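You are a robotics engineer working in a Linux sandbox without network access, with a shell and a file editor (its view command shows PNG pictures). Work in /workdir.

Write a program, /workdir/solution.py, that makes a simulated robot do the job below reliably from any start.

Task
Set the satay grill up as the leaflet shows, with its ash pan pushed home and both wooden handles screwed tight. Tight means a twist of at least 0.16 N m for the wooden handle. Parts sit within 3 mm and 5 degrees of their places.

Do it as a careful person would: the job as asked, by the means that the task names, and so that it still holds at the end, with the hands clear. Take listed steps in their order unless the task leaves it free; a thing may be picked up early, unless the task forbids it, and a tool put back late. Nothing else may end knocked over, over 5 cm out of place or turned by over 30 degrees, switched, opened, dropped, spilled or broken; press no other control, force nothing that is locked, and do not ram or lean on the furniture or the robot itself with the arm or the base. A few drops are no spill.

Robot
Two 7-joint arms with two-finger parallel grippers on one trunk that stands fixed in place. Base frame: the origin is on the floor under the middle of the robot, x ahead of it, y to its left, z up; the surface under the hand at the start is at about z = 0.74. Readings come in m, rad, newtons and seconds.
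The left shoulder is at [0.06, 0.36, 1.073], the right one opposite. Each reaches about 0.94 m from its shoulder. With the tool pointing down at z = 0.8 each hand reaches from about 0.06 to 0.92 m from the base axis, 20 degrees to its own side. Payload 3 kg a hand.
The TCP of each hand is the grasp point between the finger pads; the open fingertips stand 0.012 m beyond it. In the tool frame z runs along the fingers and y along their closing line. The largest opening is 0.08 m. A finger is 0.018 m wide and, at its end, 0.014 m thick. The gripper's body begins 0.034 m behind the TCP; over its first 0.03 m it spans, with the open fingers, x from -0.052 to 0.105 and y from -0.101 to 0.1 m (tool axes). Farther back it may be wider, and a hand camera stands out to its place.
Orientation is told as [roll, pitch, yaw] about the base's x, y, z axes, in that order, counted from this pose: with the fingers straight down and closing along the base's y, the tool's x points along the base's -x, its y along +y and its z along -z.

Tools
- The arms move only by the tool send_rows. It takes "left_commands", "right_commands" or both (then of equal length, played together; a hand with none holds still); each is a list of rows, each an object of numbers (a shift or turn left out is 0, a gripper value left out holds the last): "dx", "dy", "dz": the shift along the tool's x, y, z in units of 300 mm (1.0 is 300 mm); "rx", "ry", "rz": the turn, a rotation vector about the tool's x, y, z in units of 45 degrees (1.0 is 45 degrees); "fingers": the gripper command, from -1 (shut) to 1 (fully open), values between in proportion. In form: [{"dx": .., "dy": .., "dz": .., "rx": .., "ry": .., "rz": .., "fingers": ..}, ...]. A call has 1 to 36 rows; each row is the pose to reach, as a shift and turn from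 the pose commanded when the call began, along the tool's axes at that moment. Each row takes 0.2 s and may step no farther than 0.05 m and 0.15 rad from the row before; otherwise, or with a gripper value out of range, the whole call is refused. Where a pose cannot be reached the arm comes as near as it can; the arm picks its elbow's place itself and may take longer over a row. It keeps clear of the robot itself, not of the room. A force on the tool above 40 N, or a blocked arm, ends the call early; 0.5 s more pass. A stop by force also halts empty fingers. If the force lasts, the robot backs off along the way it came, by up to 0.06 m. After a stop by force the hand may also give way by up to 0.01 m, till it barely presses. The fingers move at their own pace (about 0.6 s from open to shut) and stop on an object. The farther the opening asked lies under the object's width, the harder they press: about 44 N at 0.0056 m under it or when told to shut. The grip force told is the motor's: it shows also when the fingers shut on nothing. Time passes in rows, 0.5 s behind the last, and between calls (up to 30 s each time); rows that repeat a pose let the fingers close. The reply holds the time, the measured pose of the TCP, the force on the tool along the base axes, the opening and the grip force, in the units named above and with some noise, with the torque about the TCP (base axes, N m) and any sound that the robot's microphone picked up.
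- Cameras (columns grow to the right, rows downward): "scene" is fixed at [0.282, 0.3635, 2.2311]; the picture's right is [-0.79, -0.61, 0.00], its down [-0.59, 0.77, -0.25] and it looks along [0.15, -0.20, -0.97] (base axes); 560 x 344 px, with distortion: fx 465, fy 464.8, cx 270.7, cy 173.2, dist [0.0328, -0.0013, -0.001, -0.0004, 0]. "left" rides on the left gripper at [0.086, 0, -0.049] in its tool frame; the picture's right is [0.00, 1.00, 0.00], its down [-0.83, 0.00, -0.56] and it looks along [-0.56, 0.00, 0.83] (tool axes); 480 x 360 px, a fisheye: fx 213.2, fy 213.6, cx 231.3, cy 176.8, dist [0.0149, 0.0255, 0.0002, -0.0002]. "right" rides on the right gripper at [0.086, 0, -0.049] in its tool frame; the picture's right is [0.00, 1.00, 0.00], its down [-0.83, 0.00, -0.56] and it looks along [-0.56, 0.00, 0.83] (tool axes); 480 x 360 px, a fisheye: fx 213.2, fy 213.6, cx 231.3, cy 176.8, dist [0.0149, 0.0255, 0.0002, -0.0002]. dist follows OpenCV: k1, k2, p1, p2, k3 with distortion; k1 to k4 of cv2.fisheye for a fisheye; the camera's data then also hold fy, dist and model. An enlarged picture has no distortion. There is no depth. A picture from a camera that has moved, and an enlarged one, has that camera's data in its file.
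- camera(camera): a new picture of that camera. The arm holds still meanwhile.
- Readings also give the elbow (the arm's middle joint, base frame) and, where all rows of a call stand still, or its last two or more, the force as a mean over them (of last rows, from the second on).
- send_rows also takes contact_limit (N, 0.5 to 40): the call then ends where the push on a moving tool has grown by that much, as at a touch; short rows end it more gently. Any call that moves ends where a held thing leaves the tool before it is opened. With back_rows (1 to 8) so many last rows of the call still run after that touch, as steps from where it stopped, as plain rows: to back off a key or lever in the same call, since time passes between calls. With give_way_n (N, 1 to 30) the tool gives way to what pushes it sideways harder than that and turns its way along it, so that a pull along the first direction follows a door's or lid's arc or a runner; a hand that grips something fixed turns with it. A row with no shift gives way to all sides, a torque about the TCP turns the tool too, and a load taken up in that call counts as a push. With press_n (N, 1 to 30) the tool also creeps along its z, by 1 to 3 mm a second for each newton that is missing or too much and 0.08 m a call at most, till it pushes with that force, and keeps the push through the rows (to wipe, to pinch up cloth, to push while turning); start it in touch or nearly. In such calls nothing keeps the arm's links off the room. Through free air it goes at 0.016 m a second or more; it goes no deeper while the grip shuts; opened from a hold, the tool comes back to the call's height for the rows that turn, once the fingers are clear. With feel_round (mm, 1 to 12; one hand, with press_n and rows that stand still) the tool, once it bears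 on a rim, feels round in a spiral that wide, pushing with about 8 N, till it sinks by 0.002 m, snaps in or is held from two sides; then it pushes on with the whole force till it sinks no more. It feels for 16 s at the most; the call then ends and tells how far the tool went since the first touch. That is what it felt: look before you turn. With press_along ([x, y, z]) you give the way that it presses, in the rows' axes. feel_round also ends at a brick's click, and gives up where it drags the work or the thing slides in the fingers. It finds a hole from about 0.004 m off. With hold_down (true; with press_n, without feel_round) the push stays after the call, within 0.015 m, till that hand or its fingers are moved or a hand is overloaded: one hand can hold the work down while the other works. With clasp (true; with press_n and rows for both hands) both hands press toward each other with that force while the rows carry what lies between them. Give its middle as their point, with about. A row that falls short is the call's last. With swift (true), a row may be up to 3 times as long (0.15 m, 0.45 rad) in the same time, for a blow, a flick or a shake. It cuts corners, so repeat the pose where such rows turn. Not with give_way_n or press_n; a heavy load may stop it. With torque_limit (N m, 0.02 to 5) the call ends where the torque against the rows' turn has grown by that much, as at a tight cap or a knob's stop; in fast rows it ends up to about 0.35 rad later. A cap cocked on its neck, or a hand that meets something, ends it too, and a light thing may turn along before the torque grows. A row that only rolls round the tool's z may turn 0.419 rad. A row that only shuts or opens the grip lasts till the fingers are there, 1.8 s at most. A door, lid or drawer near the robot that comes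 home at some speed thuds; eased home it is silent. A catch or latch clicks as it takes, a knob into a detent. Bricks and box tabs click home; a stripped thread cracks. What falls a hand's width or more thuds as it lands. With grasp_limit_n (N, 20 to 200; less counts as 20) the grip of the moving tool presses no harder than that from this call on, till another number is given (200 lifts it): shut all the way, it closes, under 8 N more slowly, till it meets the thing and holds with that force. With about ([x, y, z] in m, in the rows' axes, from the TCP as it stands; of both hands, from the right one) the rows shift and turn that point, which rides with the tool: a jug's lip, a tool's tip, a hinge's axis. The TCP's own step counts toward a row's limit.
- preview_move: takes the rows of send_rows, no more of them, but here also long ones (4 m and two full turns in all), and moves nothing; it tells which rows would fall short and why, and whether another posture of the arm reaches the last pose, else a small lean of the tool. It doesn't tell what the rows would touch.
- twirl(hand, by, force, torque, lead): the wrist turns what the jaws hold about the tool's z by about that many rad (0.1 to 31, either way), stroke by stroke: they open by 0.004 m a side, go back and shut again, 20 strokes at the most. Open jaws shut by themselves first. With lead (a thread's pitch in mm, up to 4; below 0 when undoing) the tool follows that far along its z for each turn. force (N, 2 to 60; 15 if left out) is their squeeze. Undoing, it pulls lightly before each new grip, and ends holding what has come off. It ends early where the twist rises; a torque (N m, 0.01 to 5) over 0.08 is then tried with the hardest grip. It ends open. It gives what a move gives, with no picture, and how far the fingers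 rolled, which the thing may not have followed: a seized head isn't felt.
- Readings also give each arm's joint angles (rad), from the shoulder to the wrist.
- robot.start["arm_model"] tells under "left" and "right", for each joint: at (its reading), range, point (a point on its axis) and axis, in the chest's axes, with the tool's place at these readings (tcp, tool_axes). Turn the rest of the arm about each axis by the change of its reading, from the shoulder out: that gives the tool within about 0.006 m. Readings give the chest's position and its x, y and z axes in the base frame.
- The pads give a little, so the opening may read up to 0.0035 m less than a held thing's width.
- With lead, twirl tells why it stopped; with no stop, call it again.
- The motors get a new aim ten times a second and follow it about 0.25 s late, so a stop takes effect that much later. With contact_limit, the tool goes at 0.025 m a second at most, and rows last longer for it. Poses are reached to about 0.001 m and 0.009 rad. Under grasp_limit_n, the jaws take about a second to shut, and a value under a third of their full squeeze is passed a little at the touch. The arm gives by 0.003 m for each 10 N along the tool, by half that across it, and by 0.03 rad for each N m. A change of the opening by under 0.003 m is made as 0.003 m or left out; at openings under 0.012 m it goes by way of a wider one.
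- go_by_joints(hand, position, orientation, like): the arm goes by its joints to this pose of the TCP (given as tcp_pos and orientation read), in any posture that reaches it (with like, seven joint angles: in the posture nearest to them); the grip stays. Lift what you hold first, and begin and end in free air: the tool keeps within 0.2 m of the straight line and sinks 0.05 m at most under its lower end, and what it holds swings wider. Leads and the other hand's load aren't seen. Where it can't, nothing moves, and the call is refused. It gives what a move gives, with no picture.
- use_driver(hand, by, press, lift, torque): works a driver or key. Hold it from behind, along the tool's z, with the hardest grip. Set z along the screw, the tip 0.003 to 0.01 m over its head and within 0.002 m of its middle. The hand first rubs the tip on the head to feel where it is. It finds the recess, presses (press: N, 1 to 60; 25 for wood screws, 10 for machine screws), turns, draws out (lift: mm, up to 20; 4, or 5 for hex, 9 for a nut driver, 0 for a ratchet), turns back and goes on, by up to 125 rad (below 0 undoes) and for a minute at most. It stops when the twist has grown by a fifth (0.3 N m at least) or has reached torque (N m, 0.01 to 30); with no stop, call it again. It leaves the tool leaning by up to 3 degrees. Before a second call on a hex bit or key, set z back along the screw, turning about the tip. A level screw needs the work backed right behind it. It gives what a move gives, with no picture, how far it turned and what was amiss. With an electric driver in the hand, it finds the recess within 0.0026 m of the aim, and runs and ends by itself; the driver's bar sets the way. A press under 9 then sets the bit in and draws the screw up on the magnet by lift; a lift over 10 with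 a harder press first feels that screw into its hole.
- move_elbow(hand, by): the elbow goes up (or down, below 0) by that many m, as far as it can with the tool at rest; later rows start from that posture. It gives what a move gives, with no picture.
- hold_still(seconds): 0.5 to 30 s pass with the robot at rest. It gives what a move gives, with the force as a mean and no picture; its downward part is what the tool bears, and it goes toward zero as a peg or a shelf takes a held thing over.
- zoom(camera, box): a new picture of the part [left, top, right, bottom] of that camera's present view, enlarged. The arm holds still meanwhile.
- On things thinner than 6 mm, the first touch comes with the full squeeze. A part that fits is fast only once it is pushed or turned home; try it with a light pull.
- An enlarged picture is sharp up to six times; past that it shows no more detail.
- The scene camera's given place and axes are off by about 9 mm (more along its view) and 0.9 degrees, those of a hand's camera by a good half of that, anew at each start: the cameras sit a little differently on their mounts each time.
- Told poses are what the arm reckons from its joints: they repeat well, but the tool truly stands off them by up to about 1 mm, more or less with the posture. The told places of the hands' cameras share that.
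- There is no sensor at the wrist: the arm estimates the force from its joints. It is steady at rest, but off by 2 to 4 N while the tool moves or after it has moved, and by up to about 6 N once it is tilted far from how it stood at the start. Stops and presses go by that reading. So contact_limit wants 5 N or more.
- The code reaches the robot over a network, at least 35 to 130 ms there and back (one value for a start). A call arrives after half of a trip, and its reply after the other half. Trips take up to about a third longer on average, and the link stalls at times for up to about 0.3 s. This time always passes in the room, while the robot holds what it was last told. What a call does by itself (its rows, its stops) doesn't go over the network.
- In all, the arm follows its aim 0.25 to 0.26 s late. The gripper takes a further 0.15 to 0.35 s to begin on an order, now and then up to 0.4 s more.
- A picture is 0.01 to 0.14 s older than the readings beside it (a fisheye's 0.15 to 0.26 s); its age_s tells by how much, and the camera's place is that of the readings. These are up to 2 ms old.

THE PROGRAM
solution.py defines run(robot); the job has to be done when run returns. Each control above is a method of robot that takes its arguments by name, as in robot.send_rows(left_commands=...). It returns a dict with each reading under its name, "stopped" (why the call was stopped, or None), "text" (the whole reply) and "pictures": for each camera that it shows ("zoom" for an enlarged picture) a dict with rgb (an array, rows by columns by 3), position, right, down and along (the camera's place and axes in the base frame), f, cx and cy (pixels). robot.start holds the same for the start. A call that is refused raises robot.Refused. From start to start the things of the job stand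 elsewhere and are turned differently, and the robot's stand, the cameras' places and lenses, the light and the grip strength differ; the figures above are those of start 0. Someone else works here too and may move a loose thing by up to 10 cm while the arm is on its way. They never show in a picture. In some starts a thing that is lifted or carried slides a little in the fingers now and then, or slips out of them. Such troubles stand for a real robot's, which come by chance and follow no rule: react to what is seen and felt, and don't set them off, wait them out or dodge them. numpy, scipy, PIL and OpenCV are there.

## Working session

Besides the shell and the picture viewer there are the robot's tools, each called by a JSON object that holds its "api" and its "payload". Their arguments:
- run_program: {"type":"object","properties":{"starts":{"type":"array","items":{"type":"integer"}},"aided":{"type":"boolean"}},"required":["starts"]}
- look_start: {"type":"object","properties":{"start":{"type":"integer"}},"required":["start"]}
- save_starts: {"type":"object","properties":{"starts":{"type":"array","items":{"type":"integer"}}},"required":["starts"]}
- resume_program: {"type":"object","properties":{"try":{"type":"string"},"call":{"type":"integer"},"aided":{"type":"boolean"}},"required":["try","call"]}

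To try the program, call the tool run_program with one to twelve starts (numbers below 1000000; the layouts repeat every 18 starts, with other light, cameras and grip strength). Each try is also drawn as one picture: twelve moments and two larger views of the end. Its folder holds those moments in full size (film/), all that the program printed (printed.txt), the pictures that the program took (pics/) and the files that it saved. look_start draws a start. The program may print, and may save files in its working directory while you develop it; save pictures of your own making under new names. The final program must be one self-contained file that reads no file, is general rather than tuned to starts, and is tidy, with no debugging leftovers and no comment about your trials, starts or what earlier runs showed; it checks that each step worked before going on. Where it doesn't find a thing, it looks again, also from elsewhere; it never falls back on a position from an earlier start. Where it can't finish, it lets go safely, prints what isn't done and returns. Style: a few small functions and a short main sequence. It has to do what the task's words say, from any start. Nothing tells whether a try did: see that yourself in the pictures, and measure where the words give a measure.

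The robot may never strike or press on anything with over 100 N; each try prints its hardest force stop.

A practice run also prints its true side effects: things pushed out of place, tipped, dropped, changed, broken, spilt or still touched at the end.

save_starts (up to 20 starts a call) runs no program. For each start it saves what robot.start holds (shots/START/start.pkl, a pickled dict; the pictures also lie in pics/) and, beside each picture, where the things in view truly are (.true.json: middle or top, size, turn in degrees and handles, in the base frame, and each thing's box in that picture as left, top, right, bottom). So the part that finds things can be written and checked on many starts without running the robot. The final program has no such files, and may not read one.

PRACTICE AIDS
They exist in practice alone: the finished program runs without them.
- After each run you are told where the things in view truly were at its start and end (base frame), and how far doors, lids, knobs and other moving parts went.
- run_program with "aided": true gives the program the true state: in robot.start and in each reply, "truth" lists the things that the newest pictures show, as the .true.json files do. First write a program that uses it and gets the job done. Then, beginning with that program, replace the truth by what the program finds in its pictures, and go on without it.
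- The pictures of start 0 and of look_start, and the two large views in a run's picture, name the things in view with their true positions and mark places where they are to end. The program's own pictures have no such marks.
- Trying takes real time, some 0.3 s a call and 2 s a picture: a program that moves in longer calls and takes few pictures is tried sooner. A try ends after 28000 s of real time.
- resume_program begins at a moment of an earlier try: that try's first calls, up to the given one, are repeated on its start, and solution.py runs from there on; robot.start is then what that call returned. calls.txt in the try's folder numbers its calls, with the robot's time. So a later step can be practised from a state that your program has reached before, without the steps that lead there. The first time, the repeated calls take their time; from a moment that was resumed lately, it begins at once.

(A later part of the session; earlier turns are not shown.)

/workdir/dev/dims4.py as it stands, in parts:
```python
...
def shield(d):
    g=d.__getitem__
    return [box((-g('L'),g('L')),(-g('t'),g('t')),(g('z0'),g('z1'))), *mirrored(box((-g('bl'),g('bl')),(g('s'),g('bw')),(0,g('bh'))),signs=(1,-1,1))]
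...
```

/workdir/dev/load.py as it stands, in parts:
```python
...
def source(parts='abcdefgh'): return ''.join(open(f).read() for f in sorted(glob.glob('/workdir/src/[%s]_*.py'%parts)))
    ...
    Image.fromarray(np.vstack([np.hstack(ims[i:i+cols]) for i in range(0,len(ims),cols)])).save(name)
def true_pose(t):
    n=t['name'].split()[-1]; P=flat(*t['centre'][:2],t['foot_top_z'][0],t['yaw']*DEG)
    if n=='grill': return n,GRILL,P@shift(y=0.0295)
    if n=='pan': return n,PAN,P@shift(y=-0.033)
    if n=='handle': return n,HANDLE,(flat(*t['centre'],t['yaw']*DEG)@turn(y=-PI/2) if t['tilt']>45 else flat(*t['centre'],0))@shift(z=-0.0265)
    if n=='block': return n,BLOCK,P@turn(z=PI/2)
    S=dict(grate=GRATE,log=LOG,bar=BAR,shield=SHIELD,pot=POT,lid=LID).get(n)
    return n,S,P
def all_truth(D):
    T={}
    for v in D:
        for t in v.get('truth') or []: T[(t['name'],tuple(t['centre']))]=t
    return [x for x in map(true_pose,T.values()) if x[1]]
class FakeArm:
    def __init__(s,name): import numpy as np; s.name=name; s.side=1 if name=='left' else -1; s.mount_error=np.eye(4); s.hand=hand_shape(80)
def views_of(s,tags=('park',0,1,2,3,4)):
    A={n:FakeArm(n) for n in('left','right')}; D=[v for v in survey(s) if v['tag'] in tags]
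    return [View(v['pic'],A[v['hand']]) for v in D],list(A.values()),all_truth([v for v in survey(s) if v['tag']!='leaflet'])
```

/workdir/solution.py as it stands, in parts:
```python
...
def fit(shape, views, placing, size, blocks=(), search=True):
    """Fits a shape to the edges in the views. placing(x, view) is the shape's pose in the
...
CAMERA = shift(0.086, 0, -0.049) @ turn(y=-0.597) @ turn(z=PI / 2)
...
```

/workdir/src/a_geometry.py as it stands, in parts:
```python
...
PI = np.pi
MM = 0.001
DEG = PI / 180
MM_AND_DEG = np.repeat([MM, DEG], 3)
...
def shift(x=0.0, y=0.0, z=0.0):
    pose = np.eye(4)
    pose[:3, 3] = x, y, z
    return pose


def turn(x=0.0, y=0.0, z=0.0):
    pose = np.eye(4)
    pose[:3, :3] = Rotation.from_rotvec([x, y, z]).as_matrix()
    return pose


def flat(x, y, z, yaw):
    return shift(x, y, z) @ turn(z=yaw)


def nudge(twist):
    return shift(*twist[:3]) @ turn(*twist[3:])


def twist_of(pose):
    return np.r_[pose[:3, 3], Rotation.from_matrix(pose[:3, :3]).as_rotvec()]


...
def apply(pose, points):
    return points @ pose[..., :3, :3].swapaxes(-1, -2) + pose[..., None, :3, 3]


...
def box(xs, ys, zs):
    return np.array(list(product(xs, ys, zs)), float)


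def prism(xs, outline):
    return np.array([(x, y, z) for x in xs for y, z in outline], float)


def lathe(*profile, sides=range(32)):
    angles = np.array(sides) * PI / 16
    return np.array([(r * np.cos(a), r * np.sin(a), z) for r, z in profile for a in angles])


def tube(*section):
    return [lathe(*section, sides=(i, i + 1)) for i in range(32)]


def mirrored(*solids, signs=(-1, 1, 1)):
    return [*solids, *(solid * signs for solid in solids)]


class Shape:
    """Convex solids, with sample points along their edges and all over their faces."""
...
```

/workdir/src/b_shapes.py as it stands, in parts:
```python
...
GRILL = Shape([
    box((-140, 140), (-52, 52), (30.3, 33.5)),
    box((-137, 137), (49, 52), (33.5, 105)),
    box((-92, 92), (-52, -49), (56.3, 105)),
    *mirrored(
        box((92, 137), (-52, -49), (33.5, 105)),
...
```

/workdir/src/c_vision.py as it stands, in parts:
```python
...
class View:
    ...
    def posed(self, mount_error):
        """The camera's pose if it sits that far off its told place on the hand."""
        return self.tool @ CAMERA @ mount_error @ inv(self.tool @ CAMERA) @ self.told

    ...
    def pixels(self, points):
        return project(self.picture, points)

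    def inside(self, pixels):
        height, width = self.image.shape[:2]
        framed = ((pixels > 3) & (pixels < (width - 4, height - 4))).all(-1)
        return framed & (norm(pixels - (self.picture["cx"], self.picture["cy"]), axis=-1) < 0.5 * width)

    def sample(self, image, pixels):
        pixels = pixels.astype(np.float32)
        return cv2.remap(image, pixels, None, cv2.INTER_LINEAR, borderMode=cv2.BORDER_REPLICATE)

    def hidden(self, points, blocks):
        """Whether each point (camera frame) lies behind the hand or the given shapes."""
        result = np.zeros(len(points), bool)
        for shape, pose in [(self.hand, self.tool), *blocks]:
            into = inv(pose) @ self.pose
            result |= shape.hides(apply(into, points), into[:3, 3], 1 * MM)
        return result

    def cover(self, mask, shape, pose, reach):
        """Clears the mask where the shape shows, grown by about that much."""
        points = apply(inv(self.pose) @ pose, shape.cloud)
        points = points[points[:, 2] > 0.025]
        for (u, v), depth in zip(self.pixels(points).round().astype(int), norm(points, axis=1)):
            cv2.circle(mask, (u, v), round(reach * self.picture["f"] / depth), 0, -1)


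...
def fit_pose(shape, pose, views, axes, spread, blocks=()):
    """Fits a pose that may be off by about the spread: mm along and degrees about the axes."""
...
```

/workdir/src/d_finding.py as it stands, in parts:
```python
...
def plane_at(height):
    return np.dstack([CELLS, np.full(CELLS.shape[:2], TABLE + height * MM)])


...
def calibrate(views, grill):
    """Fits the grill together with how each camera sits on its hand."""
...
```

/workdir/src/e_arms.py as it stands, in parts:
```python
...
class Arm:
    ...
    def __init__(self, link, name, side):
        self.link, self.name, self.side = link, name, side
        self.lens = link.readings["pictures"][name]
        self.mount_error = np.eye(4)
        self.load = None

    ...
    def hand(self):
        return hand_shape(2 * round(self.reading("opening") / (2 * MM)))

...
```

```bash
cd /workdir && cat > /tmp/t6.py <<'E'
exec(open('/workdir/dev/load.py').read()); exec(source('abcde'))
np.set_printoptions(suppress=True,linewidth=200,precision=2)
import os
cal={}
for s in range(18):
    V,A,T=views_of(s); G=[x[2] for x in T if x[0]=='grill'][0]
    q,G,E=calibrate(V,G); cal[s]=[E[a] for a in A]
    for a in A: a.mount_error=E[a]
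    F={}
    for v in V:
        light=np.log(cv2.GaussianBlur(v.picture["rgb"].astype(np.float32),(0,0),0.8)+8); tint=light-light[...,1:2]*np.float32([1,0,1])
        px=v.pixels(apply(inv(v.pose),plane_at(0)[110:240:3,110:490:3])); tab=np.median(v.sample(tint,px)[v.inside(px)],0); rel=tint-tab
        F.setdefault('tab'+v.arm.name,[]).append(tab[None])
        for n,S,P in T:
            pts={'handle':[[0,0,z] for z in range(5,48,3)],'block':[[x,y,25] for x in range(-70,70,10) for y in(-13,13)],'pan':[[x,y,2] for x in range(-60,60,20) for y in(30,60)],'grate':[[x,y,4] for x in range(-120,120,20) for y in(-30,30)]}.get(n)
            if pts is None: continue
            c=apply(inv(v.pose)@P,np.array(pts)*MM); px=v.pixels(c); ok=v.inside(px)&(norm(c,axis=1)<0.5)&~v.hidden(c,[(GRILL,G)]+[(x[1],x[2]) for x in T if x[0]=='shield'])
            if ok.any(): F.setdefault(n+v.arm.name[0],[]).append(v.sample(rel,px[None])[0][ok])
    print(s,' '.join('%s %s'%(k,np.median(np.vstack(F[k]),0)[[0,2,1]]) for k in('tableft','tabright','handler','blockl','gratel','panl','panr') if k in F))
pickle.dump(cal,open('dev/cal.pkl','wb'))
X=np.array([twist_of(CAMERA@e@inv(CAMERA)@shift(0.086,0,-0.049))[:3]-[0.086,0,-0.049] for c in cal.values() for e in c])*1000; print(X.mean(0),X.std(0))
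E
python /tmp/t6.py
```

```text
0 tableft [ 0.14 -0.56  4.67] tabright [ 0.14 -0.57  4.91] handler [ 0.24  0.24 -0.58] blockl [ 0.11  0.35 -0.65] gratel [-0.07  0.48 -1.2 ] panl [-0.11  0.49  0.34] panr [-0.11  0.51  0.25]
1 tableft [ 0.18 -0.57  4.64] tabright [ 0.17 -0.59  4.55] handler [ 0.26  0.21 -0.59] blockl [ 0.24  0.26 -0.9 ] gratel [-0.07  0.48 -1.25] panl [-0.11  0.48  0.52] panr [-0.1   0.48  0.37]
2 tableft [ 0.2  -0.58  4.86] tabright [ 0.2  -0.61  4.8 ] handler [ 0.24  0.24 -0.59] blockl [ 0.2   0.33 -1.07] gratel [-0.07  0.49 -1.29] panl [-0.11  0.52  0.18] panr [-0.1   0.52  0.23]
3 tableft [ 0.12 -0.51  4.9 ] tabright [ 0.09 -0.51  4.94] handler [ 0.23  0.2  -0.48] blockl [ 0.24  0.26 -0.9 ] gratel [-0.07  0.45 -1.12] panl [-0.11  0.47  0.47] panr [-0.1   0.46  0.37]
4 tableft [ 0.14 -0.58  4.78] tabright [ 0.17 -0.58  4.9 ] handler [ 0.25  0.21 -0.46] blockl [ 0.24  0.27 -1.06] gratel [-0.06  0.45 -1.29] panl [-0.11  0.49  0.28] panr [-0.1   0.5   0.19]
5 tableft [ 0.17 -0.58  4.94] tabright [ 0.21 -0.63  4.91] handler [ 0.23  0.24 -0.59] blockl [ 0.25  0.26 -1.3 ] gratel [-0.05  0.46 -1.24] panl [-0.11  0.51  0.24] panr [-0.11  0.51  0.32]
6 tableft [ 0.15 -0.55  4.91] tabright [ 0.19 -0.61  4.84] handler [ 0.22  0.22 -0.45] blockl [ 0.25  0.22 -0.94] gratel [-0.06  0.45 -1.13] panl [-0.11  0.48  0.49] panr [-0.1   0.47  0.32]
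7 tableft [ 0.16 -0.47  4.73] tabright [ 0.15 -0.5   4.84] handler [ 0.23  0.21 -0.55] blockl [ 0.17  0.28 -0.79] gratel [-0.07  0.43 -1.13] panl [-0.1   0.46  0.25] panr [-0.1   0.46  0.33]
8 tableft [ 0.14 -0.57  4.63] tabright [ 0.17 -0.63  4.66] handler [ 0.24  0.24 -0.61] blockl [ 0.24  0.24 -0.87] gratel [-0.08  0.45 -1.15] panl [-0.11  0.51  0.35] panr [-0.11  0.51  0.13]
9 tableft [ 0.14 -0.51  4.55] tabright [ 0.13 -0.57  4.76] handler [ 0.26  0.23 -0.58] blockl [ 0.24  0.3  -0.94] gratel [-0.08  0.5  -1.15] panl [-0.11  0.51  0.58] panr [-0.11  0.51  0.49]
10 tableft [ 0.13 -0.48  4.6 ] tabright [ 0.13 -0.54  4.77] handler [ 0.24  0.17 -0.54] blockl [ 0.26  0.21 -1.08] gratel [-0.07  0.39 -1.16] panl [-0.11  0.4   0.38] panr [-0.1   0.46  0.4 ]
11 tableft [ 0.17 -0.64  4.76] tabright [ 0.18 -0.64  4.77] handler [ 0.26  0.22 -0.79] blockl [ 0.17  0.3  -0.86] gratel [-0.07  0.47 -1.22] panl [-0.11  0.5   0.26] panr [-0.11  0.5   0.29]
12 tableft [ 0.12 -0.49  4.57] tabright [ 0.14 -0.57  4.64] handler [ 0.23  0.24 -0.49] blockl [ 0.19  0.25 -0.67] gratel [-0.08  0.41 -1.07] panl [-0.11  0.49  0.37] panr [-0.11  0.5   0.12]
13 tableft [ 0.18 -0.5   4.87] tabright [ 0.15 -0.54  4.93] handler [ 0.23  0.23 -0.46] blockl [ 0.19  0.26 -0.77] gratel [-0.06  0.43 -1.14] panl [-0.1   0.45  0.23] panr [-0.1   0.45  0.22]
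14 tableft [ 0.15 -0.57  4.77] tabright [ 0.18 -0.61  4.89] handler [ 0.23  0.21 -0.33] blockl [ 0.27  0.22 -0.99] gratel [-0.04  0.43 -1.1 ] panl [-0.11  0.46  0.53] panr [-0.11  0.48  0.5 ]
15 tableft [ 0.12 -0.55  4.7 ] tabright [ 0.11 -0.57  4.7 ] handler [ 0.24  0.23 -0.66] blockl [ 0.16  0.3  -0.89] gratel [-0.08  0.48 -1.14] panl [-0.11  0.48  0.28] panr [-0.1   0.5   0.26]
16 tableft [ 0.19 -0.49  4.64] tabright [ 0.15 -0.5   4.77] handler [ 0.23  0.21 -0.39] blockl [ 0.17  0.31 -0.79] gratel [-0.07  0.45 -1.06] panl [-0.11  0.46  0.51] panr [-0.11  0.47  0.53]
17 tableft [ 0.08 -0.43  4.71] tabright [ 0.15 -0.49  4.82] handler [ 0.27  0.19 -0.78] blockl [ 0.18  0.27 -0.85] gratel [-0.08  0.43 -1.09] panl [-0.1   0.49  0.48] panr [-0.1   0.48  0.32]
[ 1.27  0.36 -2.68] [4.29 2.94 5.41]
```

```bash
cd /workdir && cat > /tmp/t7.py <<'E'
exec(open('/workdir/dev/load.py').read()); exec(source('abcde'))
np.set_printoptions(suppress=True,linewidth=200,precision=2)
cal=pickle.load(open('dev/cal.pkl','rb')); F={}
for s in range(18):
    V,A,T=views_of(s)
    for a,e in zip(A,cal[s]): a.mount_error=e
    for n,S,P in T:
        if n=='block' or n=='grill': continue
        if n=='bar': P=P@shift(z=-0.0004)
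        ax=shift(*apply(P,S.middle)[0]); p,q=fit_pose(S,P,V,ax,(2,2,2,0,0,1 if n not in('pot','lid') else 0),[(x[1],x[2]) for x in T if x[2] is not P and x[0] in('grill','block','shield') and x[0]!=n])
        F.setdefault(n,[]).append(np.r_[(apply(p,S.middle)-apply(P,S.middle))[0]*1000,q])
for n in F: print(n,np.mean(F[n],0),np.std(F[n],0))
E
python /tmp/t7.py
```

```text
pan [-0.02  0.04 -1.91  0.86] [0.65 0.77 0.39 0.03]
grate [ 0.14  0.42 -0.69  0.85] [0.41 0.69 0.65 0.05]
log [-0.05  0.79 -0.07  0.86] [0.57 0.74 0.41 0.04]
bar [ 0.14 -0.38  0.21  0.84] [0.68 0.94 0.56 0.05]
shield [0.15 0.57 0.89 0.84] [0.7  0.81 1.13 0.05]
pot [-0.09 -0.03  1.25  0.7 ] [0.94 0.8  1.13 0.14]
lid [ 0.09 -0.31 -0.66  0.89] [0.66 1.   0.54 0.02]
handle [ 0.28 -0.43  0.43  0.9 ] [0.99 1.02 0.58 0.04]
```

```bash
cd /workdir && grep -h -i -E "droop|tilt|bar" runs/009_start6/printed.txt runs/010_start6/printed.txt runs/011_start6/printed.txt | head -20; cat body.py | head -50
```

```text
[{'name': 'wooden handle', 'centre': [0.387, -0.166, 0.756], 'size': [0.032, 0.032, 0.053], 'yaw': 88.0, 'tilt': 90, 'foot_top_z': [0.733, 0.779]}, {'name': 'wooden handle', 'centre': [0.629, -0.431, 0.756], 'size': [0.032, 0.032, 0.053], 'yaw': 109.0, 'tilt': 90, 'foot_top_z': [0.74, 0.772]}]
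[{'name': 'wooden handle', 'centre': [0.387, -0.166, 0.756], 'size': [0.032, 0.032, 0.053], 'yaw': 88.0, 'tilt': 90, 'foot_top_z': [0.733, 0.779]}, {'name': 'wooden handle', 'centre': [0.629, -0.431, 0.756], 'size': [0.032, 0.032, 0.053], 'yaw': 109.0, 'tilt': 90, 'foot_top_z': [0.74, 0.772]}]
[{'name': 'wooden handle', 'centre': [0.387, -0.166, 0.756], 'size': [0.032, 0.032, 0.053], 'yaw': 88.0, 'tilt': 90, 'foot_top_z': [0.733, 0.779]}, {'name': 'wooden handle', 'centre': [0.629, -0.431, 0.756], 'size': [0.032, 0.032, 0.053], 'yaw': 109.0, 'tilt': 90, 'foot_top_z': [0.74, 0.772]}]
[{'name': 'wooden handle', 'centre': [0.387, -0.166, 0.756], 'size': [0.032, 0.032, 0.053], 'yaw': 88.0, 'tilt': 90, 'foot_top_z': [0.733, 0.779]}, {'name': 'wooden handle', 'centre': [0.629, -0.431, 0.756], 'size': [0.032, 0.032, 0.053], 'yaw': 109.0, 'tilt': 90, 'foot_top_z': [0.74, 0.772]}]
def run(robot):
    L,R=Arm(robot,'left'),Arm(robot,'right'); ims=[]
    import builtins; pr=builtins.print
    R.grip(0)
    C=R.cmd
    def go(a):
        R.r=robot.send_rows(right_commands=[row(R.cmd,C@turn(z=a))]*3); R.cmd=C@turn(z=a)
        t=R.get('ft_torque')[2]; R.r=robot.hold_still(seconds=1)
        pr(round(a,2),round(rotvec(inv(C)@R.pose)[2],3),t,R.get('ft_torque')[2],extra(R.r)[1:],end=' | ')
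    for a in [0,-0.01,-0.02,-0.04,-0.08,-0.15,-0.25,-0.15,-0.05,0,0.03,0.06,0.1,0.15,0.2,0.25,0.3,0.4,0.5,0.6,0.7,0.8]: go(a)
    L.snap(); brief(L.truth,'wooden handle'); brief(L.truth,'satay grill')
    R.grip(0.06); R.move(shift(z=0.1)@R.cmd)
    R.look([0.55,-0.25,0.9],[0.62,0.03,0.79])
    tr=L.truth; G=flat(0.684,0.046,0.74,np.radians(-93.7))@shift(0,0.0295,0)
    Pn=flat(0.484,0.035,0.74,np.radians(-92))@shift(0,-0.0615+0.025,0)   # origin: front face of plate, on the table
    g=shift(0,-0.0135,0.0165)@turn(z=np.pi/2)@DOWN@turn(y=np.radians(-20))
    P=Pn@g; print(np.round(P,3))
    L.move(shift(z=0.15)@L.cmd,shift(z=0.2)@P,fingers=0.3); L.move(P,step=0.02); L.grip(0)
    L.move(shift(z=0.0345)@P,step=0.005); L.wait(2); ims.append(R.zoom(Pn[:3,3]+[0.03,0,0.04],0.09)); brief(R.truth,'ash pan')
    home=G@shift(0,-0.0545,0.0335)
    at=lambda d,z=0.001: home@shift(0,-d,z)@g
    L.move(at(0.105),step=0.01); ims.append(R.zoom((home@[0.06,0,0.01,1])[:3],0.06)); ims.append(L.zoom((home@[0,-0.03,0.01,1])[:3],0.12))
    L.move(at(0.03),step=0.005,contact_limit=8); ims.append(R.zoom((home@[0,-0.03,0.03,1])[:3],0.08)); brief(R.truth,'ash pan')
    L.move(at(-0.004),step=0.002,contact_limit=8); L.wait(); ims.append(R.zoom((home@[0,-0.03,0.03,1])[:3],0.08)); brief(R.truth,'ash pan'); brief(R.truth,'satay grill'); print(extra(L.r),(inv(home)@L.pose@inv(g))[:3,3])
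    L.move(at(-0.008),step=0.001,contact_limit=12); print(extra(L.r)); L.wait(); ims.append(R.zoom((home@[0.08,0,0.01,1])[:3],0.03)); brief(R.truth,'ash pan'); brief(R.truth,'satay grill'); print((inv(home)@L.pose@inv(g))[:3,3])
    L.grip(0.05); L.move(L.cmd@shift(z=-0.08))
    sheet(ims,'s0.png')
```

```bash
cd /workdir && cut -c1-400 runs/011_start6/printed.txt | tail -25; echo; cut -c1-300 runs/008_start6/printed.txt | tail -12; grep -n -i "bar" runs/00[4678]*/solution.py | cut -c1-250 | head
```

```text
 [ 0.033  0.999 -0.012  0.037]
 [-0.342  0.    -0.94   0.756]
 [ 0.     0.     0.     1.   ]]
left -> [ 0.5192 -0.1226  1.0134] err [  85.2 -159.3   56.9] [ 0.118 -0.418  0.241] F [-4.2, 3.5, -2.4] o 0.0521 
left -> [0.4438 0.0202 0.7781] err [  9.8 -16.5  21.6] [ 0.011 -0.037 -0.002] F [2.8, 0.9, 5.9] o 0.0517 stopped in row 16 (left hand): the force on the tool passed its limit at 53 N (the readings are from after the stop); the commanded pose is now the measured one
left grip 0 0.0 22.9 
left -> [0.4344 0.0365 0.7897] err [ 0.4 -0.2 -1.3] [ 0.006  0.    -0.002] F [1.8, 0.8, 0.5] o 0.0 
  FT [1.8, 0.8, 0.6] [-0.11, 0.31, -0.08] 0.0
   TRUE [([0.48, 0.015, 0.752], -91.0, 0)]
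left -> [0.5414 0.0551 0.7891] err [ 0.6 -0.2 -1.9] [ 0.009  0.005 -0.005] F [1.1, 1.5, 0.4] o 0.0 
left -> [0.6161 0.0506 0.7884] err [ 0.5  0.2 -2.6] [ 0.009  0.005 -0.007] F [1.5, 0.5, 1.3] o 0.0 
   TRUE [([0.48, 0.015, 0.752], -91.0, 0)]
left -> [0.6391 0.0489 0.7897] err [-10.5   0.7  -1.3] [ 0.01   0.002 -0.006] F [1.1, 1.7, 3.2] o 0.0 stopped in row 14 (left hand): the force on the tool changed by as much as was asked; the commanded pose now lies on the row's line, as far along as the tool got
  FT [1.6, 1.6, 3.5] [-0.23, 0.32, -0.08] 0.0
   TRUE [([0.48, 0.015, 0.752], -91.0, 0)]
   TRUE [([0.684, 0.045, 0.798], -94.0, 0)]
['t: 267.6', 'stops so far: 2, the hardest at 53 N'] [ 0.00026268 -0.0066202  -0.00032649]
left -> [0.647  0.0485 0.792 ] err [-6.6  0.5  1. ] [ 0.002 -0.014 -0.003] F [-4.0, 0.3, 5.0] o 0.0 stopped in row 11 (left hand): the force on the tool changed by as much as was asked; the commanded pose now lies on the row's line, as far along as the tool got
['t: 270.7', 'stops so far: 2, the hardest at 53 N', "stopped in row 11 (left hand): the force on the tool changed by as much as was asked; the commanded pose now lies on the row's line, as far along as the tool got"]
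  FT [-3.6, 0.6, 5.2] [-0.08, -0.11, 0.0] 0.0
   TRUE [([0.48, 0.015, 0.752], -91.0, 0)]
   TRUE [([0.684, 0.045, 0.798], -94.0, 0)]
[-0.00010217  0.00171163  0.00216237]
left grip 0.05 0.0498 0.1 
left -> [0.6202 0.0512 0.8643] err [ 1.5  0.7 -2.5] [-0.002  0.016  0.002] F [2.2, 1.2, 0.7] o 0.0498 

right -> [ 0.4505 -0.215   0.7561] err [0.5 0.  0.1] [ 0.002 -0.    -0.003] F [1.3, 2.0, 2.4] o 0.0258 
  FT [0.6, 2.2, 2.1] [-0.22, 0.02, 0.07] 0.0258
right grip 0 0.0179 28.7 
right -> [ 0.4503 -0.2156  0.7759] err [ 0.3 -0.6 -0.1] [ 0.002  0.002 -0.003] F [0.7, 1.6, -1.4] o 0.0179 
  FT [0.7, 1.6, -1.2] [-0.04, 0.04, -0.04] 0.0179
   TRUE [([0.585, -0.216, 0.759], 0.0, 4), ([0.607, -0.281, 0.749], -174.0, 0)]
right -> [ 0.4499 -0.2158  0.8158] err [-0.1 -0.8 -0.2] [ 0.002 -0.    -0.003] F [0.8, 1.1, 0.6] o 0.0179 
  FT [0.6, 1.1, 0.7] [0.05, 0.06, -0.05] 0.0179
   TRUE [([0.581, -0.217, 0.78], 0.0, 12), ([0.607, -0.281, 0.749], -174.0, 0)]
right -> [ 0.4505 -0.2157  0.7562] err [ 0.5 -0.7  0.2] [ 0.002 -0.002 -0.003] F [-0.1, 0.3, 1.2] o 0.0179 
right grip 0.026 0.0258 0.0 
right -> [ 0.4496 -0.2155  0.8561] err [-0.4 -0.5  0.1] [-0.    -0.003 -0.003] F [0.7, 0.8, 2.0] o 0.0258 
runs/008_start6/solution.py:101:    B=tpose(min(things(tr,'skewer bar'),key=lambda t:-t['centre'][1]))
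runs/008_start6/solution.py:105:        R.move(shift(z=0.02)@G,step=0.005); R.wait(2); own.append(L.zoom(B[:3,3],0.17)); brief(L.truth,'skewer bar')
runs/008_start6/solution.py:106:        R.move(shift(z=0.06)@G,step=0.02); R.wait(3); L.snap(); brief(L.truth,'skewer bar')
```

```bash
cd /workdir && cat > src/d_finding.py <<'E'


# ---------------------------------------------------------------- finding things

TABLE = 0.74
CELL = 3 * MM
CORNER = np.array([0.15, -0.85])
CELLS = CORNER + CELL * np.indices((360, 620)).transpose(1, 2, 0)


@dataclass(eq=False)
class Thing:
    """A thing and its pose; seat is its place in the grill's frame once it is fitted."""
    kind: Kind
    pose: np.ndarray
    seat: np.ndarray = None

    @property
    def body(self):
        return self.kind.shape, self.pose

    @property
    def middle(self):
        return apply(self.pose, self.kind.shape.middle)[0]


def ramp(values, start, end):
    return np.clip((values - start) / (end - start), 0, 1)


def plane_at(height, cells=CELLS):
    return np.dstack([cells, np.full(cells.shape[:2], TABLE + height * MM)])


def colours_in(view):
    """How much each pixel looks like each stuff, judged against the table's own colour."""
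    light = np.log(cv2.GaussianBlur(view.picture["rgb"].astype(np.float32), (0, 0), 0.8) + 8)
    tint = light - light[..., 1:2] * np.float32([1, 0, 1])
    if view.arm.table_tint is None:
        pixels = view.pixels(apply(inv(view.pose), plane_at(0)[110:240:3, 110:490:3]))
        view.arm.table_tint = np.median(view.sample(tint, pixels)[view.inside(pixels)], 0)
    red, bright, blue = (tint - view.arm.table_tint).transpose(2, 0, 1)
    colours = {"table": ramp(blue, 0.22, 0.1) * ramp(abs(red), 0.16, 0.08),
               "wood": ramp(red + blue / 4, 0.09, 0.17) * ramp(red, -0.02, 0.06),
               "blue": ramp(blue - red, 0.75, 0.95) * ramp(blue, 0.45, 0.6)}
    colours["metal"] = 1 - sum(colours.values()).clip(max=1)
    colours["dark"] = colours["metal"] * ramp(bright, -0.6, -1.0)
    return colours


def footprint(shape, pose):
    """The cells that the shape covers, in a square with the pose's place in its middle."""
    half = int(norm(apply(pose, shape.cloud)[:, :2], axis=1).max() / CELL) + 6
    image = np.zeros((8 * half + 4, 8 * half + 4), np.float32)
    for solid in shape.solids:
        corners = (apply(pose, solid)[:, 1::-1] / CELL + half + 0.5) * 4
        cv2.fillConvexPoly(image, cv2.convexHull(corners.astype(np.int32)), 1)
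    return cv2.resize(image, None, fx=0.25, fy=0.25, interpolation=cv2.INTER_AREA)


def disc(radius):
    return cv2.getStructuringElement(cv2.MORPH_ELLIPSE, (2 * radius + 1, 2 * radius + 1))


class Overview:
    """The table from above, put together from many views. What is known is struck out."""

    def __init__(self, views):
        self.views = views
        self.colours = [colours_in(view) for view in views]
        self.masks = [view.inside(np.indices(view.image.shape[1::-1]).T).astype(np.float32, order="C") for view in views]
        for view, mask in zip(views, self.masks):
            view.cover(mask, view.hand, view.tool, 8 * MM)
        bare = cv2.erode((self.level(0, "table")[0] > 0.6).astype(np.uint8), disc(2))
        outline = max(cv2.findContours(bare, cv2.RETR_EXTERNAL, cv2.CHAIN_APPROX_SIMPLE)[0], key=len)
        self.top = cv2.fillConvexPoly(0 * bare, cv2.boxPoints(cv2.minAreaRect(outline)).astype(np.int32), 1)

    def strike(self, thing):
        for view, mask in zip(self.views, self.masks):
            view.cover(mask, *thing.body, 4 * MM)

    def level(self, height, *colours):
        """For each cell at that height: the share of the views that show each colour there."""
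        points, sums = plane_at(height), 0
        for view, mask, shown in zip(self.views, self.masks, self.colours):
            near = apply(inv(view.pose), points).astype(np.float32)
            layers = np.dstack([mask * shown[colour] for colour in colours] + [mask])
            weight = ramp(norm(near, axis=-1, keepdims=True), 0.85, 0.35) ** 2
            sums = sums + weight * view.sample(layers, view.pixels(near))
        return ((sums[..., :-1] + 0.01) / (sums[..., -1:] + 0.02)).astype(np.float32).transpose(2, 0, 1)

    def guesses(self, kind, count):
        """The poses at which the kind's footprint best matches its colour, with table round it."""
        stuff, table = self.level(kind.height, kind.colour, "table")
        stuff, table = stuff ** 3 * self.top, 1 - (1 - table) ** 3
        poses = [turn(z=yaw * DEG) @ rest for rest in kind.rests for yaw in range(0, kind.period, 3)]
        scores = []
        for pose in poses:
            inner = footprint(kind.shape, pose)
            rim = cv2.dilate(inner, disc(4)) - cv2.dilate(inner, disc(1))
            scores.append(cv2.filter2D(stuff, -1, inner / inner.sum()) * cv2.filter2D(table, -1, rim / rim.sum()))
        best, which = np.max(scores, 0), np.argmax(scores, 0)
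        for _ in range(count):
            i, j = np.unravel_index(best.argmax(), best.shape)
            yield shift(*CELLS[i, j], TABLE) @ poses[which[i, j]], best[i, j]
            cv2.circle(best, (j, i), 7, 0, -1)

    def find(self, kind, others):
        """The best match for a thing of that kind that rests on the table, if there is one."""
        found = []
        for pose, score in self.guesses(kind, 3):
            for guess in (pose, reversed_end_for_end(kind, pose))[:1 + (kind.period == 360)]:
                fitted, share = fit_resting(kind, guess, self.views, others)
                found.append((share * score ** 0.5, share, fitted))
        rating, share, pose = max(found, key=lambda item: item[0])
        return Thing(kind, pose) if share > 0.45 and rating > 0.28 else None

    def heaps(self):
        """Heights (mm) to keep over whatever else is on the table: it may rise toward the back."""
        covered = (self.level(0, "table")[0] < 0.25) & (self.top > 0)
        covered = cv2.morphologyEx(covered.astype(np.uint8), cv2.MORPH_OPEN, disc(3))
        depth = covered.cumsum(0)
        depth -= np.maximum.accumulate(depth * (covered == 0), axis=0)
        return covered * (20 + 2 * depth * CELL / MM).clip(max=280)


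def reversed_end_for_end(kind, pose):
    pivot = shift(*apply(pose, kind.shape.cloud).mean(0))
    return pivot @ turn(z=PI) @ inv(pivot) @ pose


def fit_resting(kind, pose, views, others, slack=4):
    """Fits a thing that keeps its height and may be off by some millimetres."""
    spread = (slack, slack, 0, 0, 0, (kind.period > 1) * min(8, slack * MM / kind.shape.radius / DEG))
    axes = shift(*apply(pose, kind.shape.middle)[0])
    return fit_pose(kind.shape, pose, views, axes, spread, [other.body for other in others])


def calibrate(views, grill):
    """Fits the grill together with how each camera sits on its hand."""
    arms = list(dict.fromkeys(view.arm for view in views))
    spreads = np.array([(4, 4, 0, 0, 0, 1.5)] + [(3.5, 3.5, 6, 0.35, 0.35, 0.35)] * len(arms)) * MM_AND_DEG

    def poses(x):
        return [nudge(twist) for twist in x.reshape(-1, 6) * spreads]

    def placing(x, view):
        change, *errors = poses(x)
        return inv(view.posed(errors[arms.index(view.arm)])) @ grill @ change

    x, share = fit(GRILL.shape, views, placing, spreads.size)
    change, *errors = poses(x)
    return share, grill @ change, dict(zip(arms, errors))
E
cat > src/b_shapes.py <<'E'


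# ---------------------------------------------------------------- the parts and the hand

DOWN = turn(y=PI)


@dataclass(eq=False)
class Kind:
    """A kind of thing. Lengths are in mm and angles in degrees."""
    name: str
    shape: Shape
    colour: str                 # the stuff that it shows from all sides
    height: float               # ... at this height over the table
    period: int                 # after how much of a turn on the table it looks the same
    rests: tuple = (shift(),)   # how it may rest on the table
    spin: int = 360             # after how much of a turn about its own z it can be held the same
    width: float = 0            # between the fingers
    grasps: tuple = ()          # the tool's poses in its frame, each with what speaks against it
    seats: tuple = ()           # its places in the grill's frame
    entry: tuple = (0, 0, 25)   # from where it goes straight into its place

    @property
    def spins(self):
        return np.array([turn(z=angle * DEG) for angle in range(0, 360, self.spin)])

    @property
    def opening(self):
        return max(self.width + 9, 14) * MM


def place(x, y, z, yaw=0):
    return flat(x * MM, y * MM, z * MM, yaw * DEG)


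def grasp(x, y, z, yaw=0, tilt=0, cost=0.0):
    """Fingers down and closing along y; a tilt above 0 lifts the hand's camera."""
    return place(x, y, z, yaw) @ DOWN @ turn(y=tilt * DEG), cost


def tooth(a, b):
    return prism((137, 140), [(a, 105), (a, 113), (a + 3, 117), (b - 3, 117), (b, 113), (b, 105)])


# x runs along the grill, y from the ash pan's slot to the clips of the wind shield.
GRILL = Kind("grill", Shape([
    box((-140, 140), (-52, 52), (30.3, 33.5)),
    box((-137, 137), (49, 52), (33.5, 105)),
    box((-92, 92), (-52, -49), (56.3, 105)),
    *mirrored(
        box((92, 137), (-52, -49), (33.5, 105)),
        box((137, 140), (-52, 52), (33.5, 105)),
        tooth(-52, -36), tooth(-24, 24), tooth(36, 52),
        box((92, 95), (-49, 49), (33.5, 60.7)),
        box((129.5, 137), (-49, 49), (60, 64)),
        box((140, 212), (-14, 14), (76.5, 80)),
        lathe((4, 80), (4, 92.8), (3, 94), sides=range(0, 32, 2)) + (197, 0, 0),
        box((118, 136), (37, 50.7), (0, 30.3)),
        box((118, 136), (-50.7, -37), (0, 30.3)),
        prism((108, 130), [(57.7, 64), (60.4, 64), (60.4, 106), (57.7, 96)])),
    box((118, 140), (-60, -52), (54.2, 57.4)),
    lathe((31.1, 54.2), (31.1, 57.4)) + (138, -88, 0),
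    *(wall + (138, -88, 0) for wall in tube((27, 57.4), (28.3, 72), (31.1, 72), (31.1, 57.4)))]),
    "metal", 75, 360, width=3)
RING = place(138, -88, 57.4)
HANDLE = Kind(
    "wooden handle", Shape([lathe((12, 0), (12, 18)), lathe((12, 18), (16, 24), (16, 46), (12.7, 52))], 2),
    "wood", 16, 360, (place(-26.5, 0, 16) @ turn(y=PI / 2), shift()), 30, 32,
    [grasp(0, 0, 38)] + [grasp(-3 * np.sign(t), 0, 35, 0, t, abs(t) / 200) for t in (-90, -75, -60, 60, 75, 90)],
    [place(x, 0, 80) for x in (197, -197)], (0, 0, 24))
PAN = Kind("ash pan", Shape([
    box((-98, 98), (-3, 0), (0, 24)),
    box((-14, 14), (-28.5, -3), (2, 21.5)),
    box((-89, 89), (0, 94), (0, 2)),
    box((-89, 89), (91.5, 94), (2, 17)),
    *mirrored(box((86.5, 89), (0, 91.5), (2, 17)))]),
    "metal", 14, 360, width=28,
    grasps=[grasp(0, -18, 17, -90, 25), grasp(0, -18, 17, -90, 35), grasp(0, -18, 17, 90, -25, 0.5)],
    seats=[place(0, -52, 33.5)], entry=(0, -106, 0))
GRATE = Kind("fire grate", Shape([
    box((-134, 134), (-46.5, 46.5), (0, 4)),
    box((-3.5, 3.5), (-24, 24), (4, 33)),
    *mirrored(box((25, 116), (16.5, 20.5), (4, 7)), box((25, 116), (-20.5, -16.5), (4, 7)))]),
    "dark", 4, 180, spin=180, width=7, grasps=[grasp(0, 0, 23, 90), grasp(0, 0, 25, 90, 15, 1)],
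    seats=[place(0, 0, 64)], entry=(0, 0, 62))
LOG = Kind(
    "charcoal log", Shape([prism((-50, 50), [(-9.8, 0), (9.8, 0), (19.6, 17), (9.8, 34), (-9.8, 34), (-19.6, 17)])], 3),
    "dark", 17, 180, spin=180, width=39,
    grasps=[grasp(x, 0, 21, 0, t, abs(x) / 30 + abs(t) / 30) for x in (-20, 0, 20) for t in (-15, 0, 15)],
    seats=[place(x, 0, 68) for x in (71, -71)], entry=(0, 0, 48))
BAR = Kind(
    "skewer bar", Shape([box((-143, 143), (-4.8, 4.8), (3.8, 13.4)), *mirrored(box((143, 153), (-8.6, 8.6), (0, 17.2)))]),
    "metal", 11, 180, spin=180, width=10,
    grasps=[grasp(x, 0, 17, 0, t, (x / 45) ** 2 + abs(t) / 40) for x in (-50, -25, 0, 25, 50) for t in (-25, 0, 25)],
    seats=[place(0, y, 101.2) for y in (30, -30)], entry=(0, 0, 24))
SHIELD = Kind(
    "wind shield", Shape([box((-125, 125), (-1.8, 1.8), (0, 79.5))]), "metal", 60, 180, (), 180, 3.6,
    [grasp(x, 0, 70, 0, t, (x / 40) ** 2 + abs(t) / 40) for x in (-50, -25, 0, 25, 50) for t in (-20, 0, 20)],
    [place(0, 55, 64)], (0, 0, 50))
POT = Kind(
    "basting pot", Shape([lathe((26, 0), (26, 43)), *tube((23, 43), (23, 48), (26, 48), (26, 43))]),
    "blue", 32, 1, spin=15, width=52, grasps=[grasp(0, 0, 35, 0, t, abs(t) / 40) for t in (-20, 0, 20)], seats=[RING])
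LID = Kind(
    "pot lid", Shape([lathe((19, 0), (21, 7)), lathe((26.3, 7), (26.3, 10)), lathe((7.9, 10), (7.9, 28), (6, 30))], 3),
    "blue", 9, 1, spin=15, width=16, grasps=[grasp(0, 0, 25), grasp(0, 0, 27, 0, -20, 1), grasp(0, 0, 27, 0, 20, 1)],
    seats=[RING @ place(0, 0, 41)], entry=(0, 0, 18))
BLOCK = Kind("slotted block", Shape(mirrored(box((-80, 80), (3.5, 22), (0, 25)), signs=(1, -1, 1))), "wood", 20, 180)
LEAFLET_ORDER = [HANDLE, PAN, GRATE, LOG, BAR, SHIELD, POT, LID]


@cache
def hand_shape(opening):
    """The hand in the tool's frame, for an opening in whole millimetres."""
    y = opening / 2
    finger = [box((-9.5, 9.5), (y, y + 15), (-7, 12)),
              np.vstack([box((-9.5, 9.5), (y + 8, y + 15), (-7,)), box((-11, 11), (y + 15, y + 26), (-23, -34))])]
    return Shape([
        *mirrored(*finger, signs=(1, -1, 1)),
        np.vstack([box((-20, 20), (-104, 104), (-33,)), box((-32, 32), (-104, 104), (-125,))]),
        box((-55, -28), (-18, 18), (-83, -44)),
        prism((-17, 17), [(25, -85), (25, -98), (92, -84), (110, -69), (95, -45)])[:, [1, 0, 2]],
        lathe((50, -100), (50, -300), sides=range(0, 32, 4))], 8)
E
sed -i '/^DOWN = turn(y=PI)$/d' src/e_arms.py
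sed -i 's/        self.mount_error = np.eye(4)\n        self.load = None/XX/; s/        self.load = None/        self.table_tint = None\n        self.load = None/' src/e_arms.py
python - <<'E'
p='/workdir/dev/load.py'; s=open(p).read()
a=s.index('def true_pose'); b=s.index('def all_truth')
s=s[:a]+'''def true_pose(t):
    n=t['name'].split()[-1]; P=flat(*t['centre'][:2],t['foot_top_z'][0],t['yaw']*DEG)
    if n=='grill': return n,GRILL,P@shift(y=0.0295)
    if n=='pan': return n,PAN,P@shift(y=-0.033)
    if n=='handle': return n,HANDLE,(flat(*t['centre'],t['yaw']*DEG)@turn(y=-PI/2) if t['tilt']>45 else flat(*t['centre'],0))@shift(z=-0.0265)
    if n=='block': return n,BLOCK,P@turn(z=PI/2)
    S=dict(grate=GRATE,log=LOG,bar=BAR,shield=SHIELD,pot=POT,lid=LID).get(n)
    return n,S,P
'''+s[b:]
s=s.replace("s.hand=hand_shape(80)","s.hand=hand_shape(80); s.table_tint=None")
open(p,'w').write(s)
E
cat > /tmp/t5.py <<'E'
exec(open('/workdir/dev/load.py').read()); exec(source('abcde'))
np.set_printoptions(suppress=True,linewidth=200)
def cmp(kind,pose,T):
    n=kind.name.split()[-1]; c=apply(pose,kind.shape.middle)[0]
    t=min([x for x in T if x[0]==n],key=lambda x:norm(apply(x[2],kind.shape.middle)[0]-c),default=None)
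    if t is None: return 'none'
    ax=2 if n=='handle' else 0
    d=(np.arctan2(pose[1,ax],pose[0,ax])-np.arctan2(t[2][1,ax],t[2][0,ax]))/DEG; per=kind.period; d=(d+per/2)%per-per/2
    e=(c-apply(t[2],kind.shape.middle)[0])*1000
    return '%s %.1f'%(n,norm(e))+('(%.0f)!!'%d if norm(e)>3 or abs(d)>4 else '')
for s in map(int,sys.argv[1:]):
    t0=time.time(); V,A,T=views_of(s,(0,1,2,3,4,'park')); V=V[5::-1]+V[:5:-1]; P=Overview(V)
    R=[calibrate(V,p) for p,_ in P.guesses(GRILL,3)]
    q,G,E=max(R,key=lambda r:r[0])
    for a in A: a.mount_error=E[a]
    things=[Thing(GRILL,G)]; P=Overview(V); P.strike(things[0]); out=[cmp(GRILL,G,T)]
    for kind in (GRATE,PAN,LOG,LOG,POT,LID,HANDLE,HANDLE,BAR,BAR,BLOCK):
        t=P.find(kind,things); out.append(cmp(kind,t.pose,T) if t else kind.name+' MISSING')
        if t: things.append(t); P.strike(t)
    B=things[-1].pose; p,q=fit_pose(SHIELD.shape,B@place(0,0,8),V,B,(15,1,0,0,0,0.5),[t.body for t in things]); out.append(cmp(SHIELD,p,T)+' q%.2f'%q); things.append(Thing(SHIELD,p)); P.strike(things[-1])
    H=P.heaps(); print(s,', '.join(out),round(time.time()-t0))
    pickle.dump(dict(things=[(t.kind.name,t.pose) for t in things],heaps=H,top=P.top),open(f'dev/world{s}.pkl','wb'))
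E
export OMP_NUM_THREADS=1 OPENBLAS_NUM_THREADS=1; python /tmp/t5.py 0 1 2 3 4 5 6 7 8 > /tmp/o1 & python /tmp/t5.py 9 10 11 12 13 14 15 16 17 > /tmp/o2; wait; cat /tmp/o1 /tmp/o2
```

```text
0 grill 0.6, grate 0.8, pan 0.2, log 1.8, log 2.3, pot 0.9, lid 1.0, handle 1.3, handle 1.8, bar 1.2, bar 0.9, block 2.0, shield 1.4 q0.83 45
1 grill 0.9, grate 1.9, pan 0.5, log 0.9, log 1.0, pot 1.8, lid 0.7, handle 1.5, handle 1.2, bar 0.7, bar 0.5, block 0.7, shield 0.2 q0.77 42
2 grill 0.4, grate 1.5, pan 1.3, log 1.7, log 1.6, pot 0.8, lid 1.4, handle 1.8, handle 1.4, bar 1.2, bar 1.8, block 0.9, shield 2.1 q0.83 42
3 grill 0.3, grate 0.0, pan 0.2, log 0.7, log 1.0, pot 1.9, lid 1.3, handle 0.8, handle 0.8, bar 0.8, bar 0.7, block 0.7, shield 0.6 q0.84 42
4 grill 0.4, grate 0.7, pan 0.6, log 0.4, log 0.2, pot 1.1, lid 0.3, handle 1.3, handle 0.7, bar 0.8, bar 1.2, block 1.3, shield 0.4 q0.82 42
5 grill 0.6, grate 1.4, pan 0.7, log 0.5, log 1.3, pot 0.6, lid 1.3, handle 1.3, handle 0.9, bar 0.8, bar 0.8, block 1.6, shield 1.5 q0.90 42
6 grill 0.9, grate 0.4, pan 0.6, log 0.6, log 0.9, pot 0.2, lid 0.2, handle 0.1, handle 1.4, bar 0.5, bar 0.6, block 0.4, shield 0.3 q0.90 43
7 grill 0.8, grate 0.6, pan 1.3, log 1.7, log 1.4, pot 1.7, lid 0.9, handle 1.7, handle 2.1, bar 0.4, bar 1.2, block 0.8, shield 1.5 q0.82 42
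8 grill 1.2, grate 1.1, pan 2.2, log 1.9, log 1.6, pot 1.2, lid 0.9, handle 0.7, handle 0.9, bar 0.7, bar 0.5, block 3.0, shield 2.7 q0.76 42
9 grill 0.7, grate 1.1, pan 1.0, log 1.2, log 0.7, pot 1.8, lid 1.0, handle 0.7, handle 0.9, bar 1.1, bar 1.9, block 1.4, shield 1.5 q0.94 45
10 grill 1.8, grate 1.1, pan 0.8, log 1.2, log 0.8, pot 1.8, lid 1.4, handle 1.4, handle 2.3, bar 1.8, bar 1.6, block 1.3, shield 1.6 q0.83 42
11 grill 1.3, grate 0.3, pan 0.7, log 0.2, log 1.2, pot 3.7(0)!!, lid 1.2, handle 2.5, handle 1.5, bar 2.0, bar 1.5, block 1.6, shield 1.1 q0.73 42
12 grill 0.9, grate 0.8, pan 1.1, log 0.4, log 1.6, pot 1.3, lid 1.0, handle 1.0, handle 1.5, bar 0.3, bar 0.6, block 1.1, shield 0.8 q0.86 43
13 grill 0.9, grate 0.9, pan 0.9, log 1.3, log 1.5, pot 0.2, lid 2.5, handle 2.9, handle 2.8, bar 1.9, bar 1.7, block 1.3, shield 1.0 q0.88 42
14 grill 1.0, grate 0.7, pan 1.2, log 0.6, log 1.3, pot 1.4, lid 0.8, handle 0.6, handle 1.1, bar 0.9, bar 0.6, block 0.7, shield 0.9 q0.85 41
15 grill 0.2, grate 0.5, pan 0.9, log 1.9, log 2.1, pot 2.3, lid 1.7, handle 1.6, handle 4.5(4)!!, bar 2.0, bar 2.0, block 2.1, shield 1.2 q0.75 44
16 grill 1.1, grate 0.5, pan 0.8, log 1.5, log 0.5, pot 1.8, lid 1.0, handle 1.4, handle 0.5, bar 1.3, bar 1.3, block 1.2, shield 1.5 q0.80 42
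17 grill 0.4, grate 0.8, pan 1.5, log 0.4, log 1.5, pot 1.5, lid 1.5, handle 0.9, handle 1.7, bar 0.7, bar 2.1, block 0.6, shield 0.3 q0.86 40
```

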